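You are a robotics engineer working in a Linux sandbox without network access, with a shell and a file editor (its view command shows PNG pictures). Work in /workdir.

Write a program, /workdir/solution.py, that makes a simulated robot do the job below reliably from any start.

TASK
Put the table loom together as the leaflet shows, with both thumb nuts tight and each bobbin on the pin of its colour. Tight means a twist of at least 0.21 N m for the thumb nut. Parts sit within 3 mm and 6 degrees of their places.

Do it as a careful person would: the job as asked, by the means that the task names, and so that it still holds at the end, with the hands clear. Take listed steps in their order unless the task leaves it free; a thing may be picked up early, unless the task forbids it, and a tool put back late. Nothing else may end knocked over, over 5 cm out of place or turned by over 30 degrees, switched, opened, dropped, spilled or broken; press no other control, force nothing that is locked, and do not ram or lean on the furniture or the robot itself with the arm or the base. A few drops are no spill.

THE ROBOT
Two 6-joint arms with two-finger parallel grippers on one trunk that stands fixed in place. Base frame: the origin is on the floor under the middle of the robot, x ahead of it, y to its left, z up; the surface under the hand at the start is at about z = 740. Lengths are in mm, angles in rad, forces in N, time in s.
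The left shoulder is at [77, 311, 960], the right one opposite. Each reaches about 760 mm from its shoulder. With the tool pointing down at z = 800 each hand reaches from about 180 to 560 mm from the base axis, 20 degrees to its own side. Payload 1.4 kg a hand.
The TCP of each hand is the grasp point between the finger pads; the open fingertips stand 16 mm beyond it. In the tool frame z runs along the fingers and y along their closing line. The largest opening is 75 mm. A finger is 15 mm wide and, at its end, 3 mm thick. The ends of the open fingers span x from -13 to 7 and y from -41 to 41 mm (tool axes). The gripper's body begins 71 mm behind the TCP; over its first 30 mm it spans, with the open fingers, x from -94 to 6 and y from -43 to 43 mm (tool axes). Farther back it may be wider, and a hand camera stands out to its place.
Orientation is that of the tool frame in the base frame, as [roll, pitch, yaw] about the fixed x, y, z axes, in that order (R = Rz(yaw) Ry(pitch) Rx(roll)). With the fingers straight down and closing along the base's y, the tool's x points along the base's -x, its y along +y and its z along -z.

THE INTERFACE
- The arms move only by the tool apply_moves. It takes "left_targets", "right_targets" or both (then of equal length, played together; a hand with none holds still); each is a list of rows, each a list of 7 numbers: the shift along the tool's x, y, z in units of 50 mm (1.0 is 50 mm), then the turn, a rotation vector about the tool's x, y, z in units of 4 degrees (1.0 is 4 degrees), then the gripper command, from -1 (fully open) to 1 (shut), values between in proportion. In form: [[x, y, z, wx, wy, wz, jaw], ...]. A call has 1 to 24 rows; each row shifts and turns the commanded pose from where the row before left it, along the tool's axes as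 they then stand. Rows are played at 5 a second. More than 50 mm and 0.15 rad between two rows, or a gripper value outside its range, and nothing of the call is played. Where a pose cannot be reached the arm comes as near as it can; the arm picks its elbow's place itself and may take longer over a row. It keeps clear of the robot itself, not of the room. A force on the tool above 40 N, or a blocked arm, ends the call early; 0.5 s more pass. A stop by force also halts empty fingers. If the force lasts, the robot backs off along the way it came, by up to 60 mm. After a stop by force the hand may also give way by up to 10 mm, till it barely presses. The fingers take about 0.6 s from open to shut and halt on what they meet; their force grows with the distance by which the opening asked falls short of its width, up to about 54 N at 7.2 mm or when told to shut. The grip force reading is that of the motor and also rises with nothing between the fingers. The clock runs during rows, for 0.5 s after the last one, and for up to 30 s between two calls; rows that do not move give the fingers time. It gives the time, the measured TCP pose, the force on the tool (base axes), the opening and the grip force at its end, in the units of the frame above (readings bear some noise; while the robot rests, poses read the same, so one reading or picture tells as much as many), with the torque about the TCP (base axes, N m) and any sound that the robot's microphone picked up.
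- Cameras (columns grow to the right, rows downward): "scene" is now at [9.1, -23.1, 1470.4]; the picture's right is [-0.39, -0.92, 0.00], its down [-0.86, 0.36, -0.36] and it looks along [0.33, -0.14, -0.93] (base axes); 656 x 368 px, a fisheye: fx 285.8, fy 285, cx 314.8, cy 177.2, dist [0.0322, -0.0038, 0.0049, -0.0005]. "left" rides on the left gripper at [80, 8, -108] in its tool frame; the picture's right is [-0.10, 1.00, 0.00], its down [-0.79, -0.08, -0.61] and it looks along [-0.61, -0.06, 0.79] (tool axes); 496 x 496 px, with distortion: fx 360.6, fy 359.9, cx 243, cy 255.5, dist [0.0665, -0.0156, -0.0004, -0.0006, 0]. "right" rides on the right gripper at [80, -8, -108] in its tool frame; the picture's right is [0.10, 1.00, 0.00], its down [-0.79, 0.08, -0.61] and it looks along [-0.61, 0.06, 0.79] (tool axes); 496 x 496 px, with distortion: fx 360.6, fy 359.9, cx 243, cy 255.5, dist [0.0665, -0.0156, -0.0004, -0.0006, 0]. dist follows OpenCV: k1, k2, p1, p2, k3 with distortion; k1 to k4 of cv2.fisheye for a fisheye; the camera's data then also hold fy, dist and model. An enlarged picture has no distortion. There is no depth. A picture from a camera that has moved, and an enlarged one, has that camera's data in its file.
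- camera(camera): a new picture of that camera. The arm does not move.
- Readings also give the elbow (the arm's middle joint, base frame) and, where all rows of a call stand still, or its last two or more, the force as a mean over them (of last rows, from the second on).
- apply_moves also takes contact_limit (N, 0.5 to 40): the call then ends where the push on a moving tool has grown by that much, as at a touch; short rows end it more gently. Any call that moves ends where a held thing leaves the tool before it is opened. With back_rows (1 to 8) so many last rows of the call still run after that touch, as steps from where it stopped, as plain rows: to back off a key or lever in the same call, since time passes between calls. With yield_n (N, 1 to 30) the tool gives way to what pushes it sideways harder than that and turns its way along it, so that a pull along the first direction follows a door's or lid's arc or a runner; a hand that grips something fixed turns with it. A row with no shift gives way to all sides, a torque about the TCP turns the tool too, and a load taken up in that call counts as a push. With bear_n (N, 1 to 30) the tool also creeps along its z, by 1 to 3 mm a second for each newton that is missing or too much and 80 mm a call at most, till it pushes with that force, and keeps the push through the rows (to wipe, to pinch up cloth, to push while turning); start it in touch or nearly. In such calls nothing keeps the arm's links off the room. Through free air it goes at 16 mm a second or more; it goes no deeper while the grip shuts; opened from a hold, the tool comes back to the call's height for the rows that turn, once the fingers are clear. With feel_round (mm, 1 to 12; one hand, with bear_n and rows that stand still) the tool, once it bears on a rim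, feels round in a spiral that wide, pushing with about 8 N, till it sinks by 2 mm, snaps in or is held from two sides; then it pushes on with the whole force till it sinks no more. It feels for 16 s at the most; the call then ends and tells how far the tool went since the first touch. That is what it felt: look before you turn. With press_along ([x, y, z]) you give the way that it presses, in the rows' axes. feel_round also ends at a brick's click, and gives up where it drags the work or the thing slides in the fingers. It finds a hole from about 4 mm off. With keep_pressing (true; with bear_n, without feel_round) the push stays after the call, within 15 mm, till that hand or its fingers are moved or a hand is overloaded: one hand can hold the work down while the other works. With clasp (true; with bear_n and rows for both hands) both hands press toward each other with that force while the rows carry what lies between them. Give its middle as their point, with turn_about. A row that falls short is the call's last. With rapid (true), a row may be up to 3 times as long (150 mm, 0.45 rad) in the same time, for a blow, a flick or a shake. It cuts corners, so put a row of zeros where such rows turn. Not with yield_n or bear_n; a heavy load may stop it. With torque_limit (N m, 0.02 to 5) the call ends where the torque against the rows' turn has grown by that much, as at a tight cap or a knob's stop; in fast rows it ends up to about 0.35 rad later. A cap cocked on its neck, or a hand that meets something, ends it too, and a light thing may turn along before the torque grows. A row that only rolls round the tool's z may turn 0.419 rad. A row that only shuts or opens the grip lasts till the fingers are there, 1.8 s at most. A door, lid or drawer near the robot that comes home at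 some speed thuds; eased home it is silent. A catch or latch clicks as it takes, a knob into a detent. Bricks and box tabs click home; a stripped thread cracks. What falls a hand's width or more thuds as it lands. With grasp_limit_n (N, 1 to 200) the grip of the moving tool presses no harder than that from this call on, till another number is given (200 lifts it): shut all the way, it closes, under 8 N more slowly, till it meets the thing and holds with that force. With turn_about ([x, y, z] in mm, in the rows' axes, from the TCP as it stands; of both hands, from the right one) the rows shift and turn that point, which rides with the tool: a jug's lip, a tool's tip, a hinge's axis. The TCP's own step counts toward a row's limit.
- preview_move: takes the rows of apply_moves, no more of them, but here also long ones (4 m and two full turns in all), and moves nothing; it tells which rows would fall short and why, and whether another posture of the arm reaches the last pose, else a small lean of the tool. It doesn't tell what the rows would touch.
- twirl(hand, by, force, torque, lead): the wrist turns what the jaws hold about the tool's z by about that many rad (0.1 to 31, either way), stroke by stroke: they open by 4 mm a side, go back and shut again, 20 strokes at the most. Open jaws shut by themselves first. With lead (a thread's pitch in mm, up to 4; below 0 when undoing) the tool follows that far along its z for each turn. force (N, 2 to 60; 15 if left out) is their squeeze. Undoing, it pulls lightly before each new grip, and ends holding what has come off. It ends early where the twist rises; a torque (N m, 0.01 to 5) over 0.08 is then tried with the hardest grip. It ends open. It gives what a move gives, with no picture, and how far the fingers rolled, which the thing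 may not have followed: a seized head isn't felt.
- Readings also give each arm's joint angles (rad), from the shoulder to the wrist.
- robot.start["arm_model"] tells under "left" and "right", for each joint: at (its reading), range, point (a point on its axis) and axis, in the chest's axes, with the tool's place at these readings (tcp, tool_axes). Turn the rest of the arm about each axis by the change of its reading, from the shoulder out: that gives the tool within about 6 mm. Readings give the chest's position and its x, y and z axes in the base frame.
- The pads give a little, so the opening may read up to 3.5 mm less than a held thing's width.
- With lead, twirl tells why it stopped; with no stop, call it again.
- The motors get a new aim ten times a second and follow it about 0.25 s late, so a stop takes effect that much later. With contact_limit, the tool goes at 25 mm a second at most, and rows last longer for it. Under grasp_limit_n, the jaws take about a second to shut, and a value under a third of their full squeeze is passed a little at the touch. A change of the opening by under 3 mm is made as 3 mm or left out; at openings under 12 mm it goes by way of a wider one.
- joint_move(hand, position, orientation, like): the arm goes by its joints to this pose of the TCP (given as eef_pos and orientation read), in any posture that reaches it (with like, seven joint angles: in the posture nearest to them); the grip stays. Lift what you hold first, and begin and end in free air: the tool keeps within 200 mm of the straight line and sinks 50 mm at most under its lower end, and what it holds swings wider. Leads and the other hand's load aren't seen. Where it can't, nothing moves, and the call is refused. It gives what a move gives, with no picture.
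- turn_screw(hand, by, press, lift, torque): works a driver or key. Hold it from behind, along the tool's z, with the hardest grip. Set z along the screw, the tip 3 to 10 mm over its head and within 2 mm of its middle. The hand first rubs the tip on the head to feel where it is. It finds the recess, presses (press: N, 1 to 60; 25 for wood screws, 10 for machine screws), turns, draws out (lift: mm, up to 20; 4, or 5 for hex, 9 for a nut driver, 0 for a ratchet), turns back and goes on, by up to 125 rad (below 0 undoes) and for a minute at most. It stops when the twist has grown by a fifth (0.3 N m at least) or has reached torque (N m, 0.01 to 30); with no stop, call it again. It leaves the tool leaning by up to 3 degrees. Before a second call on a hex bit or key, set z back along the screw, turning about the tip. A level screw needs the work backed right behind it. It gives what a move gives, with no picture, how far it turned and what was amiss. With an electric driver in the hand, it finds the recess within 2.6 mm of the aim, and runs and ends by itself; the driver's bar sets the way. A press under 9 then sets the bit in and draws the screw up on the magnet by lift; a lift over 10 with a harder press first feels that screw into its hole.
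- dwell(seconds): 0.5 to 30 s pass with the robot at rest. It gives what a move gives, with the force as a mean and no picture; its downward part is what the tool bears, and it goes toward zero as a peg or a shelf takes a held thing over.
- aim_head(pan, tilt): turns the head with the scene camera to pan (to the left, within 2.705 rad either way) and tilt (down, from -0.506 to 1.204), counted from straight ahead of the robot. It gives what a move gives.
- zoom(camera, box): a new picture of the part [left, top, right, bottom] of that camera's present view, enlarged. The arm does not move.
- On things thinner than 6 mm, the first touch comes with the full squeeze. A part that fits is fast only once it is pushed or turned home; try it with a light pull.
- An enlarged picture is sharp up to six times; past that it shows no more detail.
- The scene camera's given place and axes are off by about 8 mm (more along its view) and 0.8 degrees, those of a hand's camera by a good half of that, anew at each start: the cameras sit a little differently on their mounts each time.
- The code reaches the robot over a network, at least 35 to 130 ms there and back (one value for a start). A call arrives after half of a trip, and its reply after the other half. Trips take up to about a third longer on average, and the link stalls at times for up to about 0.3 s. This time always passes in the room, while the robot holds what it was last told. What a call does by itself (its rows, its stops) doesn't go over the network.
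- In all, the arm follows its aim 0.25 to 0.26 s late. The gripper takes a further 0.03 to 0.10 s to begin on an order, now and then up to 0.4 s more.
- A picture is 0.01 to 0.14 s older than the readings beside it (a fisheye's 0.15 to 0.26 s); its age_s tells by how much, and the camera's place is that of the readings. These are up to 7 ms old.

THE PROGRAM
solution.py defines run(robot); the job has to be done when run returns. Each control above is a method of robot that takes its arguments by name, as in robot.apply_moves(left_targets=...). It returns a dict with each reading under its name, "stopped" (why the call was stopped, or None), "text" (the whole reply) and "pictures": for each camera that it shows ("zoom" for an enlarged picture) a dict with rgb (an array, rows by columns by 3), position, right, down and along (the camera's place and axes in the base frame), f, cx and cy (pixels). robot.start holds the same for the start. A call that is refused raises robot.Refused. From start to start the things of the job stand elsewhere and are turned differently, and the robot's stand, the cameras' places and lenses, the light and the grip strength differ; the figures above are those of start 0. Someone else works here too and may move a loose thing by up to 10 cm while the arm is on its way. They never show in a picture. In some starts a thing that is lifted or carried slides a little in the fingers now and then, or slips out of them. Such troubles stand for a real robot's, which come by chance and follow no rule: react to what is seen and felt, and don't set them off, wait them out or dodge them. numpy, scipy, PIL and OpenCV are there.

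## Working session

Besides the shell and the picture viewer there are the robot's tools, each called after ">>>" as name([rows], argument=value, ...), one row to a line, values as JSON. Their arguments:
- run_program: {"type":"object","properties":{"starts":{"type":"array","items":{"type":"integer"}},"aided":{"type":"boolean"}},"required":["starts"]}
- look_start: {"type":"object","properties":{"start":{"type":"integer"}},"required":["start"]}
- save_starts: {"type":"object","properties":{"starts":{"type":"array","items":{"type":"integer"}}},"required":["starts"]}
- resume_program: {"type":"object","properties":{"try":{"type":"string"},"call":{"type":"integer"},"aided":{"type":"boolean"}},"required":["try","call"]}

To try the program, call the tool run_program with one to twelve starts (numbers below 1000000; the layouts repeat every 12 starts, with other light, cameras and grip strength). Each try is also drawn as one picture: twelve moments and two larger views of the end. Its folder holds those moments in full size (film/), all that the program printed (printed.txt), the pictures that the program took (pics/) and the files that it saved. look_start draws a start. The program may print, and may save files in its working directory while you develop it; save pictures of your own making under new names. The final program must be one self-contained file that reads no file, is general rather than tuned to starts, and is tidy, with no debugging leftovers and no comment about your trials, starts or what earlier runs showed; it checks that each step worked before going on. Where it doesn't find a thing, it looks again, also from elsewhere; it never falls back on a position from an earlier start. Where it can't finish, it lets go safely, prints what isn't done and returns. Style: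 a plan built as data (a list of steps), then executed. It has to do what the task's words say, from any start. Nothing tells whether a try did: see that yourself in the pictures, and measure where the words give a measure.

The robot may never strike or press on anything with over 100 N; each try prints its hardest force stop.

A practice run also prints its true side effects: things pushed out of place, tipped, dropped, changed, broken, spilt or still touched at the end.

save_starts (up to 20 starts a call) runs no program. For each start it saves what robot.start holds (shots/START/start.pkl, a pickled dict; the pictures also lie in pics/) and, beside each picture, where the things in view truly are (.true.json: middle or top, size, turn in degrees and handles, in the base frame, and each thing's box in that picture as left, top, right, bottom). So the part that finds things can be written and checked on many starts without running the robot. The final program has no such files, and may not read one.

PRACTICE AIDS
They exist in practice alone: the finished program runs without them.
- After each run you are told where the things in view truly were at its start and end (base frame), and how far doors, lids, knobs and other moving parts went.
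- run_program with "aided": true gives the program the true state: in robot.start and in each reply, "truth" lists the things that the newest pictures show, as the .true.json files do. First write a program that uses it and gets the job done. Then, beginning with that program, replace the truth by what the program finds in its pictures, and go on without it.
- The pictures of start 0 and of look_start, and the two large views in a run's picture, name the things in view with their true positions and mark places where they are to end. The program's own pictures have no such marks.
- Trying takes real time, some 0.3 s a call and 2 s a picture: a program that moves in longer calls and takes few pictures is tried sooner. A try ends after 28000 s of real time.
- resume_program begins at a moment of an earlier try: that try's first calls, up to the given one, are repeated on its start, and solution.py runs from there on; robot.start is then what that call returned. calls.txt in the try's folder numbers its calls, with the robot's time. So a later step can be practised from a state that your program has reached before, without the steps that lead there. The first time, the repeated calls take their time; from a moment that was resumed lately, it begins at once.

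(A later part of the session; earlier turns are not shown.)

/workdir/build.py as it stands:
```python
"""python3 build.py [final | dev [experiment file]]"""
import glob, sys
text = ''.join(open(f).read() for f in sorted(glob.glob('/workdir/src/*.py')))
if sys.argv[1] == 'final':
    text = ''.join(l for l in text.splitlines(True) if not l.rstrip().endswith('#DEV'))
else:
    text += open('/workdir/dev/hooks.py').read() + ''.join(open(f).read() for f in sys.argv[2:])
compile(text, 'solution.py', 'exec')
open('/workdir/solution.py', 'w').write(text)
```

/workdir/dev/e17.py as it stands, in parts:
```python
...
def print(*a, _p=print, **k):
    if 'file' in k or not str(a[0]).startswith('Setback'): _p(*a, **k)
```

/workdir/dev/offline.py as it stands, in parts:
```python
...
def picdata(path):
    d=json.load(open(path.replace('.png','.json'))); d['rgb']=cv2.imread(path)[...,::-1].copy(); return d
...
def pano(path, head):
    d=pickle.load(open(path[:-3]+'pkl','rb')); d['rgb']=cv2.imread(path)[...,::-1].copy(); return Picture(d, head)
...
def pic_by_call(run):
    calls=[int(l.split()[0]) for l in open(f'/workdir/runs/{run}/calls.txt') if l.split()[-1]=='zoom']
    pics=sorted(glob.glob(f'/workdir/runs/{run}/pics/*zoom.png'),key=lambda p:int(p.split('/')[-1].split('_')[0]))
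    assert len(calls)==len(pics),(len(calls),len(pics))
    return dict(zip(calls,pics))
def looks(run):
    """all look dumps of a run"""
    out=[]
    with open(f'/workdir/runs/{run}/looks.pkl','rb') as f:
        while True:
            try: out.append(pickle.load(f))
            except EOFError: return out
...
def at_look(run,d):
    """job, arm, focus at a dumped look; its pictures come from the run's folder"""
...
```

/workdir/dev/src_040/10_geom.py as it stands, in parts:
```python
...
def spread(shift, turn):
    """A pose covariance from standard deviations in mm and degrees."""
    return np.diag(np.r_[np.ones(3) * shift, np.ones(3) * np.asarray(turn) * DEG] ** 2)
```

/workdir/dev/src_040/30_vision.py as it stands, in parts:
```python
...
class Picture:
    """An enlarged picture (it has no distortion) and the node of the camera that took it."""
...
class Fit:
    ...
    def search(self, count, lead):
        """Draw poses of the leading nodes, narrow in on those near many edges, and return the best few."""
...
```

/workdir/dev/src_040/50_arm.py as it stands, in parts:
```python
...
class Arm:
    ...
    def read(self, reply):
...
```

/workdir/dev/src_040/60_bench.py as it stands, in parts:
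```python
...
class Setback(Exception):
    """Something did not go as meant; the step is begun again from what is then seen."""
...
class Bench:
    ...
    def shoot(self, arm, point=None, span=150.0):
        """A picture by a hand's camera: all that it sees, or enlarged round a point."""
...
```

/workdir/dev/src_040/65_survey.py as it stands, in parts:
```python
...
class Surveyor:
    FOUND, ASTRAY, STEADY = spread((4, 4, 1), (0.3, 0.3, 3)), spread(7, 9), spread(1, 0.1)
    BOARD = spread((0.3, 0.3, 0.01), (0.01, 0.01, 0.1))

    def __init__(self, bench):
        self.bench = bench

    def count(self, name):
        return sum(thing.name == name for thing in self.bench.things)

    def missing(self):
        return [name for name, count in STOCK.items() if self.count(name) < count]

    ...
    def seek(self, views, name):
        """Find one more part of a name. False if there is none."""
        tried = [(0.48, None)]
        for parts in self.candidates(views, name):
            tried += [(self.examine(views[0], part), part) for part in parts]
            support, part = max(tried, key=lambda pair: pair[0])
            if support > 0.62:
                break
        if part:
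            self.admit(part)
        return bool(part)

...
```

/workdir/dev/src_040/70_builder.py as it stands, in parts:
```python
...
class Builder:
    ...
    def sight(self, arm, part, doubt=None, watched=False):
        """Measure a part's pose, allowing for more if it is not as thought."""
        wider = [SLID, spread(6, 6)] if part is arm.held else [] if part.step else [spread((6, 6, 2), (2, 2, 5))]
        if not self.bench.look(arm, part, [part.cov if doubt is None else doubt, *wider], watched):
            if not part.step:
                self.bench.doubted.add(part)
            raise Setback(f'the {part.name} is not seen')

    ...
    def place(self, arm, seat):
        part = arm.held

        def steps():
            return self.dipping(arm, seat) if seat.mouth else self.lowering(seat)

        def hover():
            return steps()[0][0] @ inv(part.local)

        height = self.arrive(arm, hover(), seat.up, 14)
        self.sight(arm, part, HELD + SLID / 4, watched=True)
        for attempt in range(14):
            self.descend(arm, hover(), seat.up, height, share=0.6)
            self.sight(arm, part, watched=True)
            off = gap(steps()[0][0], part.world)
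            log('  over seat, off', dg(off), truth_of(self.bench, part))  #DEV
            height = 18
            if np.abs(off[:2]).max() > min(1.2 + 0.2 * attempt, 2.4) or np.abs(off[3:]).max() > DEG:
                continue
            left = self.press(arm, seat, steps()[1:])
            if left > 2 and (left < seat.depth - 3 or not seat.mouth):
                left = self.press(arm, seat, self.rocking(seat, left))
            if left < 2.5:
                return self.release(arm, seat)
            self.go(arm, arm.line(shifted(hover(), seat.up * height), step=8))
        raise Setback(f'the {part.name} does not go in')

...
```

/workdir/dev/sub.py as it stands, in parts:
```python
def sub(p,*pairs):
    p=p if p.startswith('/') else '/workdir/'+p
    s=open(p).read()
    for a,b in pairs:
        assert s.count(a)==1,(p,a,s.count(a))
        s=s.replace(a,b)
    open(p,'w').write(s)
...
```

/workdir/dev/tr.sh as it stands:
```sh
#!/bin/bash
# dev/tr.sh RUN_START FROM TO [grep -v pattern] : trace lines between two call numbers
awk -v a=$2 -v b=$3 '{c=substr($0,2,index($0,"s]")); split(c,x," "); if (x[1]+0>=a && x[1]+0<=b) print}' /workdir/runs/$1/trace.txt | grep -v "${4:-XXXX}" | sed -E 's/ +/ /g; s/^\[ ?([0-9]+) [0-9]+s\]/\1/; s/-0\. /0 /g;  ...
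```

```bash
cd /workdir && cat > /tmp/ex.py <<'EOF'
import glob,re,numpy as np,collections
good=collections.defaultdict(list); bad=collections.defaultdict(list)
for f in sorted(glob.glob('/workdir/runs/0[34]*/trace.txt')):
    for l in open(f):
        m=re.search(r'examine (\w+) ([\d.]+)/(\d+) .*overlap (\w+) truth-est \[([^\]]*)\]',l)
        if not m or m[4]=='True': continue
        s=float(m[2])*int(m[3])/(int(m[3])+6); e=np.linalg.norm([float(x) for x in m[5].split()])
        (good if e<5 else bad)[m[1]].append((round(s,2),round(e),f.split('/')[3]))
for k in good:
    g=np.array([x[0] for x in good[k]]); print(k,'right n',len(g),'pct',np.percentile(g,[0,10,25,50,75]).round(2),'| wrong top',sorted(bad[k],reverse=True)[:4])
EOF
python3 /tmp/ex.py; sed -n 50,113p src/35_search.py
```

```text
bobbin right n 38 pct [0.74 0.8  0.84 0.86 0.89] | wrong top [(0.68, 6, '037_start2'), (0.6, 25, '037_start5'), (0.52, 46, '037_start2'), (0.51, 7, '037_start2')]
roller right n 14 pct [0.73 0.81 0.83 0.86 0.88] | wrong top [(0.6, 12, '037_start1'), (0.5, 12, '037_start6'), (0.47, 6, '037_start5'), (0.39, 13, '037_start5')]
comb right n 35 pct [0.52 0.61 0.64 0.68 0.79] | wrong top [(0.51, 499, '037_start5'), (0.51, 9, '037_start6'), (0.44, 949, '032_start67'), (0.39, 44, '037_start0')]
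nut right n 58 pct [0.64 0.8  0.85 0.9  0.92] | wrong top [(0.58, 154, '037_start3'), (0.58, 69, '037_start6'), (0.57, 31, '037_start2'), (0.56, 59, '037_start10')]
heddle right n 24 pct [0.65 0.66 0.67 0.68 0.72] | wrong top [(0.61, 10, '037_start10'), (0.59, 25, '037_start0'), (0.57, 25, '037_start6'), (0.56, 25, '037_start10')]
side right n 17 pct [0.67 0.69 0.71 0.79 0.82] | wrong top [(0.57, 9, '037_start5'), (0.45, 22, '037_start4'), (0.39, 22, '037_start1'), (0.35, 188, '037_start5')]
rail right n 19 pct [0.71 0.76 0.8  0.83 0.87] | wrong top [(0.7, 33, '037_start6'), (0.67, 32, '040_start117'), (0.63, 24, '037_start1'), (0.56, 35, '040_start117')]


def find_trays(picture):
    """The poses of the two dark red trays."""
    step, half = 2.5, SHAPES['tray'].high[:2]
    xs, ys = (np.arange(low - 60, high + 60, step) for low, high in WORKPLACE)
    spots = np.stack(np.meshgrid(xs, ys, [TABLE_Z + 8]), -1)[:, :, 0]
    red = np.float32(np.log(picture.sample(picture.light, picture.project(spots)[0])) @ (1, -2, 1) > 0.25)
    cells = np.stack(np.meshgrid(*[np.arange(-76, 77) * step] * 2), -1)
    yaws, scores, found = np.arange(-45, 45) * DEG, np.zeros((90, *red.shape), np.float32), []
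    for i, yaw in enumerate(yaws):
        outside = (np.abs(cells @ rot(EZ * yaw)[:2, :2]) - half).max(-1)
        kernel = np.where(outside < 0, 1 + 2 * (outside > -8), -3.0 * (outside < 8))
        scores[i] = cv2.filter2D(red, -1, kernel / kernel.clip(0).sum(), borderType=cv2.BORDER_CONSTANT)
    while len(found) < 2 and scores.max() > 0.25:
        i, v, u = np.unravel_index(scores.argmax(), scores.shape)
        found.append(flat(xs[u], ys[v], TABLE_Z, yaws[i]))
        scores[:, np.linalg.norm(spots - spots[v, u], axis=-1) < 240] = 0
    return found


def unexplained(picture, things):
    """A mask of the pixels that no known part covers."""
    mask = np.ones(picture.size[::-1], np.uint8)
    for thing in things:
        if thing.name not in FLOORS:
            for corners in thing.shape.pieces:
                pixels, c = picture.project(apply(thing.world, corners))
                if c[:, 2].min() > 20:
                    cv2.fillConvexPoly(mask, cv2.convexHull(np.int32(pixels.clip(-1e4, 1e4))), 0)
    return cv2.erode(mask, np.ones((5, 5), np.uint8))


def scan(picture, name, roll, things, count):
    """The likeliest poses of a thing that lies in one way anywhere on the workplace."""
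    shape, period = SHAPES[name], LIES[name][roll] * DEG
    rest = resting(shape, roll)
    step = np.clip(shape.radius / 17, 2.5, 9)
    spots = np.stack(np.meshgrid(*(np.arange(*ends, step) for ends in WORKPLACE)), -1).reshape(-1, 2)
    spots = np.c_[spots, floor_under(spots, things)]
    pixels, c = picture.project(spots)
    seen = picture.inside(pixels) & (c[:, 2] > 100)
    spots, scale = spots[seen], picture.f / np.median(c[seen, 2])
    near = picture.nearness(round(0.55 * step * scale)) * np.int8(unexplained(picture, things))
    reach = np.linalg.norm(apply(rest, shape.corners)[:, :2], axis=1).max()
    yaws = np.linspace(0, period, 1 + int(period * reach / step), endpoint=False)
    scores = np.zeros((len(yaws), len(spots)), np.float32)
    cells = np.unique((spots[:, :2] - spots[:, :2].min(0)) // 190, axis=0, return_inverse=True)[1].ravel()
    for cell in (np.flatnonzero(cells == i) for i in range(cells.max() + 1)):
        centre = spots[cell].mean(0)
        shifts = np.float32((spots[cell] - centre) @ picture.camera.world[:3, :3]).T
        for i, yaw in enumerate(yaws):
            p = Probes(picture, Node('', flat(*centre, yaw) @ rest, shape), [], scale * max(3, shape.radius / 8))
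            c = np.float32(picture.project(apply(p.node.world, p.points))[1]).T[:, :, None] + shifts[:, None]
            u, v = ((c[k] / c[2] * picture.f + float(picture.centre[k] + 0.5)).astype(np.int32)
                    .clip(0, picture.size[k] - 1) for k in (0, 1))
            scores[i, cell] = p.weight @ near[p.bins[:, None], v, u] / np.sqrt(p.weight.sum() + 5)
    found = []
    for _ in range(count):
        i, j = np.unravel_index(scores.argmax(), scores.shape)
        found.append(flat(*spots[j], yaws[i]) @ rest)
        alike = np.abs(wrap(yaws - yaws[i], period + 1e-9)) * reach < 4 * step
        scores[np.ix_(alike, np.linalg.norm(spots - spots[j], axis=1) < 3 * step)] = 0
    return found
```

```bash
cd /workdir && python3 - <<'EOF'
exec(open('dev/sub.py').read())
sub('src/65_survey.py',
('''    BOARD = spread((0.3, 0.3, 0.01), (0.01, 0.01, 0.1))
''','''    BOARD = spread((0.3, 0.3, 0.01), (0.01, 0.01, 0.1))
    LIKELY, SURE = 0.48, 0.76       # supports: the least for a find, and the one at which the search ends
'''),
('tried = [(0.48, None)]','tried = [(self.LIKELY, None)]'),
('if support > 0.62:\n                break\n        if part:','if support > self.SURE:\n                break\n        if part:'))
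sub('src/70_builder.py',
('''        raise Setback(f'the {part.name} does not go in')''','''        self.bench.doubted.add(part)
        raise Setback(f'the {part.name} does not go in')'''))
EOF
cat > /tmp/sk.py <<'EOF'
exec(open('/workdir/dev/offline.py').read())
import time
def log(*a): print(*a)
def show(f,t): print('   ',t[:110])
run,call,name=sys.argv[1],int(sys.argv[2]),sys.argv[3]
d=[d for d in looks(run) if d['calls']>call][1]
job,arm,_=at_look(run,d); b=job.bench; S=job.surveyor; pics=pic_by_call(run); c=d['calls']
print('lost',[(t.name,t.middle) for t in b.lost],'truth',[(t['centre'],t['yaw']) for t in d['truth'] if name in t['name']])
b.shoot=lambda a,p=None,span=0: Picture(picdata(pics[c+1+b.arms.index(a)+(0 if p is None else 2)]),a.camera)
views=[pano(f'/workdir/runs/{run}/pano_{call}.jpg',b.head)]+[b.shoot(a) for a in b.arms]
t=time.time(); print(S.seek(views,name), b.things[-1].middle, f'{time.time()-t:.0f}s')
EOF
python3 /tmp/sk.py 040_start117 267 rail
```

```text
lost [('rail', array([559.28, 242.51, 749.92]))] truth [([560.0, 295.0, 750.0], -90.0), ([535.0, 262.0, 750.0], -90.0)]
    examine rail 0.68/619 at [567.27 260.29 750.78] lean 1 moved [ 7.95 17.81  0.87  0.29  0.39  0.16] overlap Fal
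    examine rail 0.24/538 at [567.19 259.61 751.03] lean 6 moved [ 7.94 16.43  1.15 -6.41  0.07  7.51] overlap Tru
    examine rail 0.25/544 at [567.1  260.31 750.77] lean 2 moved [ 7.64 17.84  0.86  0.71  1.54 15.62] overlap Tru
    examine rail 0.32/574 at [563.78 244.06 758.36] lean 13 moved [  5.87   1.41   8.6   -3.16 -12.91  16.43] over
  guesses [(np.float64(0.83), [534.0, 260.0, 750.0], 0), (np.float64(0.56), [568.0, 260.0, 750.0], 0), (np.float64(0.44), [706.0, 514.0, 749.0], 90), (np.float64(0.38), [581.0, 392.0, 750.0], 0)]
    examine rail 0.77/604 at [533.01 260.23 751.21] lean 3 moved [-0.69  0.32  1.23  2.69 -0.02  0.15] overlap Fal
  guesses [(np.float64(0.9), [534.0, 260.0, 750.0], 0), (np.float64(0.48), [538.0, 151.0, 749.0], 90), (np.float64(0.42), [635.0, -563.0, 749.0], 90), (np.float64(0.37), [518.0, 179.0, 749.0], 0)]
    examine rail 0.82/608 at [533.35 260.08 750.74] lean 2 moved [-0.51  0.13  0.78 -1.52 -0.15 -0.03] overlap Fal
True [533.35 260.08 749.6 ] 9s
```

```bash
cd /workdir && dev/tr.sh 040_start110 52 92 'lag \[\|drift\|calib' 165 | cut -c1-165 | tail -22; dev/tr.sh 040_start110 620 640 'drift' 150 | head -8; dev/tr.sh 040_start112 330 640 XXX 120 | grep -B1 "stroke lagged\|  stroke [0-9]\|STEP" | grep -v "^--\|saved\|look" | cut -c1-110 | head -24
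```

```text
54 p015 look left hand [-0.5 -0.8 1 0 -0.1 -0.2] rest [ 0.6 802.2] side [ 4 -0.1 -0.6 0 0 0.3] [ 0.8 447.4] grades 0.84 0.67
58 p016 look left hand [-0.2 -0.1 -0.7 0 0.1 0 ] rest [ 0.7 937.5] side [ 0.4 0 0.1 0 0 0 ] [ 0.9 462.8] grades 0.82 0.74
58 over seat, off [ 0.3 2 -2.5 0.4 0.3 0.2] truth-est [1.3 0.2 3.6] tilt 7
62 p017 look left hand [ 0.2 0 0.6 0 0 0 ] rest [ 0.7 941.9] side [-0.2 0 0.2 -0.1 0 -0.1] [ 0.8 460.4] grades 0.87 0.69
62 over seat, off [0 0.3 0.2 0.1 0.2 0.1] truth-est [0.7 0.6 3.9] tilt 7
63 pressed, off [-2.4 -0.4 -5 0.2 0.7 -0.3] F [ 0.3 -2.7 1.6]
66 p018 look left hand [ 0.4 0 1.4 0 -0.1 0 ] rest [ 0.7 977.3] side [-0.3 0.2 0.6 -0.3 -0.1 -0.2] [ 0.8 328.4] grades 0.85 0.68
66 seen, off [-1.3 -0.1 -3.6 0.1 0.5 0 ] truth-est [0.8 0.1 3.6] tilt 0
71 p019 look left hand [ 0.2 0.1 0.8 0 -0.1 0 ] rest [ 0.6 816.8] side [-1.7 -0.7 -3.5 0.1 0.2 0.1] [ 0.8 344.2] grades 0.82 0.56
71 released, off [-1.7 -0.7 -3.5 0.1 0.2 0.1] truth-est [1.5 0.7 3.5] tilt 0
71 SETBACK the right side does not sit in its place
80 p020 survey boa 0.91 sid 0.80 sid 0.68 hed 0.74 rol 0.94 rol 0.87 rai 0.95 rai 0.87 com 0.82 bob 0.85 bob 0.84 bob 0.83 nut 0.96 nut 0.96 head [ 0.1 0.1 0.1 0 0 0
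81 p021 look left hand [ 0.2 -0.1 -0.1 0 0 0 ] rest [ 0.8 793.3] grades 0.72 !side 0.38/80
82 p022 look right hand [ 0.2 0 0 0.1 -0.1 0 ] rest [ 0.5 726.7] grades 0.42 !board 0.27/223 !rail 0.12/29 !rail 0.10/21
82 p023 look right hand [-0.1 0.3 1.2 0.3 -0.4 -0.1] rest [ 0.8 720.3] grades 0.73
82 saved state 82
82 STEP fit the right side
85 p024 look right hand [ 1.5 0.4 -0.4 -0.1 0.1 -0.4] rest [ 0.8 582 ] grades 0.70
88 p025 look right hand [-0.2 0.3 -0.4 0 0.1 -0.1] rest [ 0.8 722 ] grades 0.74
88 direct 0.5
88 leg 0.5 right pick [ 604 -145 813.] lean 37 az 0 tiltY 0 spare 71 room 1.17 put [ 605 -144 817.] lean 37 az 0 tiltY -0 spare 70 room 1.17 grip [-4.6 0 68.7]
91 p026 look right hand [0 0.1 0.2 0 -0.1 0.1] rest [ 0.9 177.3] side [ 2.4 1.4 0.1 0 0 -0.3] [ 0.8 150 ] grades 0.63 0.58
620 lag [-1.1 -0.2 -1.1 -0.1 0.1 0.2] bias [ 1.7 -0.9 4.4 -0.1 0.1 0.2] trail [ 1 -1 1 -1 1 1.]
621 lag [ 0.1 -0.1 1.5 0.1 0.1 -0.1] bias [ 1.2 -1 3.8 -0.2 0.1 0.3] trail [ 1 -1 1 -1 1 1.]
624 p149 look left hand [ 0.2 0.2 0.4 0 0 0 ] rest [ 0.9 2051.8] nut [-0.1 -0.1 -0.4 0 0 0 ] [ 1 116.] grades 0.70 0.94
624 nut at 4.29 truth-est [1 0.4 0.3] tilt 0
625 lag [-0.1 -0.5 -0.9 0 0 0.1] bias [ 1.2 -1.1 4.6 -0.2 0.2 0.2] trail [ 1 -1 1 -1 1 1.]
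626 STOPPED left: stopped in row 6 (left hand): the held thing left the tool; the commanded pose is now the measured one F [1.3 0.1 0.6]
626 SETBACK stopped in row 6 (left hand): the held thing left the tool; the commanded pose is now the measured one
637 p150 survey boa 0.93 sid 0.95 sid 0.97 hed 0.81 rol 0.88 rol 0.61 rai 0.98 rai 0.95 com 0.80 bob 0.87 bob 0.86 bob 0.85 nut 0.98 nut 0.96 head [ 0
360 STEP tighten the right nut
366 lag [ 3.2 -1.9 3.2 -0.1 0.3 0.1] bias [-2.1 1.2 -1 0.1 -0.1 0 ] trail [-1 1 -1 1 -1 -1.]
366 stroke lagged
411 lag [-2 -0.1 -6.3 0 0.9 -0.2] bias [ 2 0 3 0 -0.7 0.3] trail [-1 1 -1 1 -1 -1.]
411 stroke lagged
440 lag [ 2.9 -0.3 3.7 0 -0.8 -0.1] bias [ 2.7 -0.8 2.2 0 -0.4 0 ] trail [-1 1 -1 1 -1 -1.]
440 stroke lagged
466 lag [ 0.9 -0.9 4.4 0.4 -0.6 -0.1] bias [ 1.4 -1.2 -1.3 -0.3 0 -0.2] trail [-1 1 -1 1 -1 -1.]
466 stroke lagged
480 lag [ 1.9 0.1 3.9 0.2 -0.6 0 ] bias [ 0.4 -0.5 -2 -0.3 0.2 -0.2] trail [-1 1 -1 1 -1 -1.]
480 stroke lagged
552 STEP fit the left nut
589 STEP tighten the left nut
```

```bash
cd /workdir && python3 build.py final && awk 'length>120' solution.py | wc -l && wc -l solution.py && cp solution.py dev/final_041.py && diff dev/final_038.py dev/final_041.py; grep -n -i "#DEV\|truth\|open(" solution.py | head; python3 -m pyflakes solution.py 2>&1 | head
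```

```text
0
2375 solution.py
1527a1528
>     LIKELY, SURE = 0.48, 0.76       # supports: the least for a find, and the one at which the search ends
1672c1673
<         tried = [(0.48, None)]
---
>         tried = [(self.LIKELY, None)]
1676c1677
<             if support > 0.62:
---
>             if support > self.SURE:
2045a2047
>         self.bench.doubted.add(part)
2077a2080,2081
>     SWAY = 3.0                          # the room that the shutting fingers leave to the heddle, which is loose
>     SHORT = 27 * DEG                    # a shorter stroke may be undone when the pads square the nut up
2089a2094,2109
>     def strokes(self, arm):
>         """An arm's strokes: the worth, the grip and the bearings of each."""
>         kind = self.nut.kind
>         count, tools = len(kind.alike), self.at(0, self.SEATED) @ kind.alike[:, None] @ kind.grips
>         heddle = [thing for thing in self.bench.things if thing.name == 'heddle']
>         prices = np.max([self.builder.table(arm, self.nut, self.at(0, height), self.builder.PICK_SLACK, 24)
>                          for height in (self.SEATED, self.nut.local[2, 3])], 0) + kind.prices
>         for grip in np.flatnonzero(np.isfinite(prices).any(0)):
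>             spare, room, balls = arm.balls(tools[:, grip], kind.widths[grip])
>             clear = clearance(balls, heddle)
>             gains = 1 - prices[:, grip] / 12 - ((spare < self.SPARE) | (room < self.ROOM) | (clear < 1))
>             for first in np.flatnonzero(np.isfinite(prices[:, grip])):
>                 steps = first - np.arange(count // 4)
>                 worth = np.cumsum(gains[steps]) - 2.2 * (clear[first] < self.SWAY)
>                 yield worth.max(), kind.grips[grip], steps[:worth.argmax() + 1] * 2 * np.pi / count
> 
2092,2106c2112,2113
<         kind, options = self.nut.kind, []
<         count = len(kind.alike)
<         for arm in self.bench.arms:
<             prices = np.max([self.builder.table(arm, self.nut, self.at(0, height), self.builder.PICK_SLACK, 24)
<                              for height in (self.SEATED, self.nut.local[2, 3])], 0)
<             tools = self.at(0) @ kind.alike[:, None] @ kind.grips
<             spare, room = arm.calibration.inverse(tools.reshape(-1, 4, 4))[1:3]
<             gains = 1 - (prices + kind.prices) / 12 - ((spare < self.SPARE) | (room < self.ROOM)).reshape(count, -1)
<             for grip in np.flatnonzero(np.isfinite(prices).any(0)):
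<                 for first in np.flatnonzero(np.isfinite(prices[:, grip])):
<                     steps = first - np.arange(count // 4)
<                     total = np.cumsum(gains[steps, grip])
<                     options.append((total.max(), arm, grip, steps[:total.argmax() + 1] * 2 * np.pi / count))
<         best = max(options, key=lambda option: option[0], default=(0,))
<         if best[0] < 2:
---
>         options = [(arm, *stroke) for arm in self.bench.arms for stroke in self.strokes(arm) if stroke[0] > 2]
>         if not options:
2108c2115,2116
<         return best[1], kind.grips[best[2]], best[3][0], best[3][-1]
---
>         arm, _, grip, bearings = max(options, key=lambda each: (np.ptp(each[3]) > self.SHORT, each[1]))
>         return arm, grip, bearings[0], bearings[-1]
python3.13: No module named pyflakes
```

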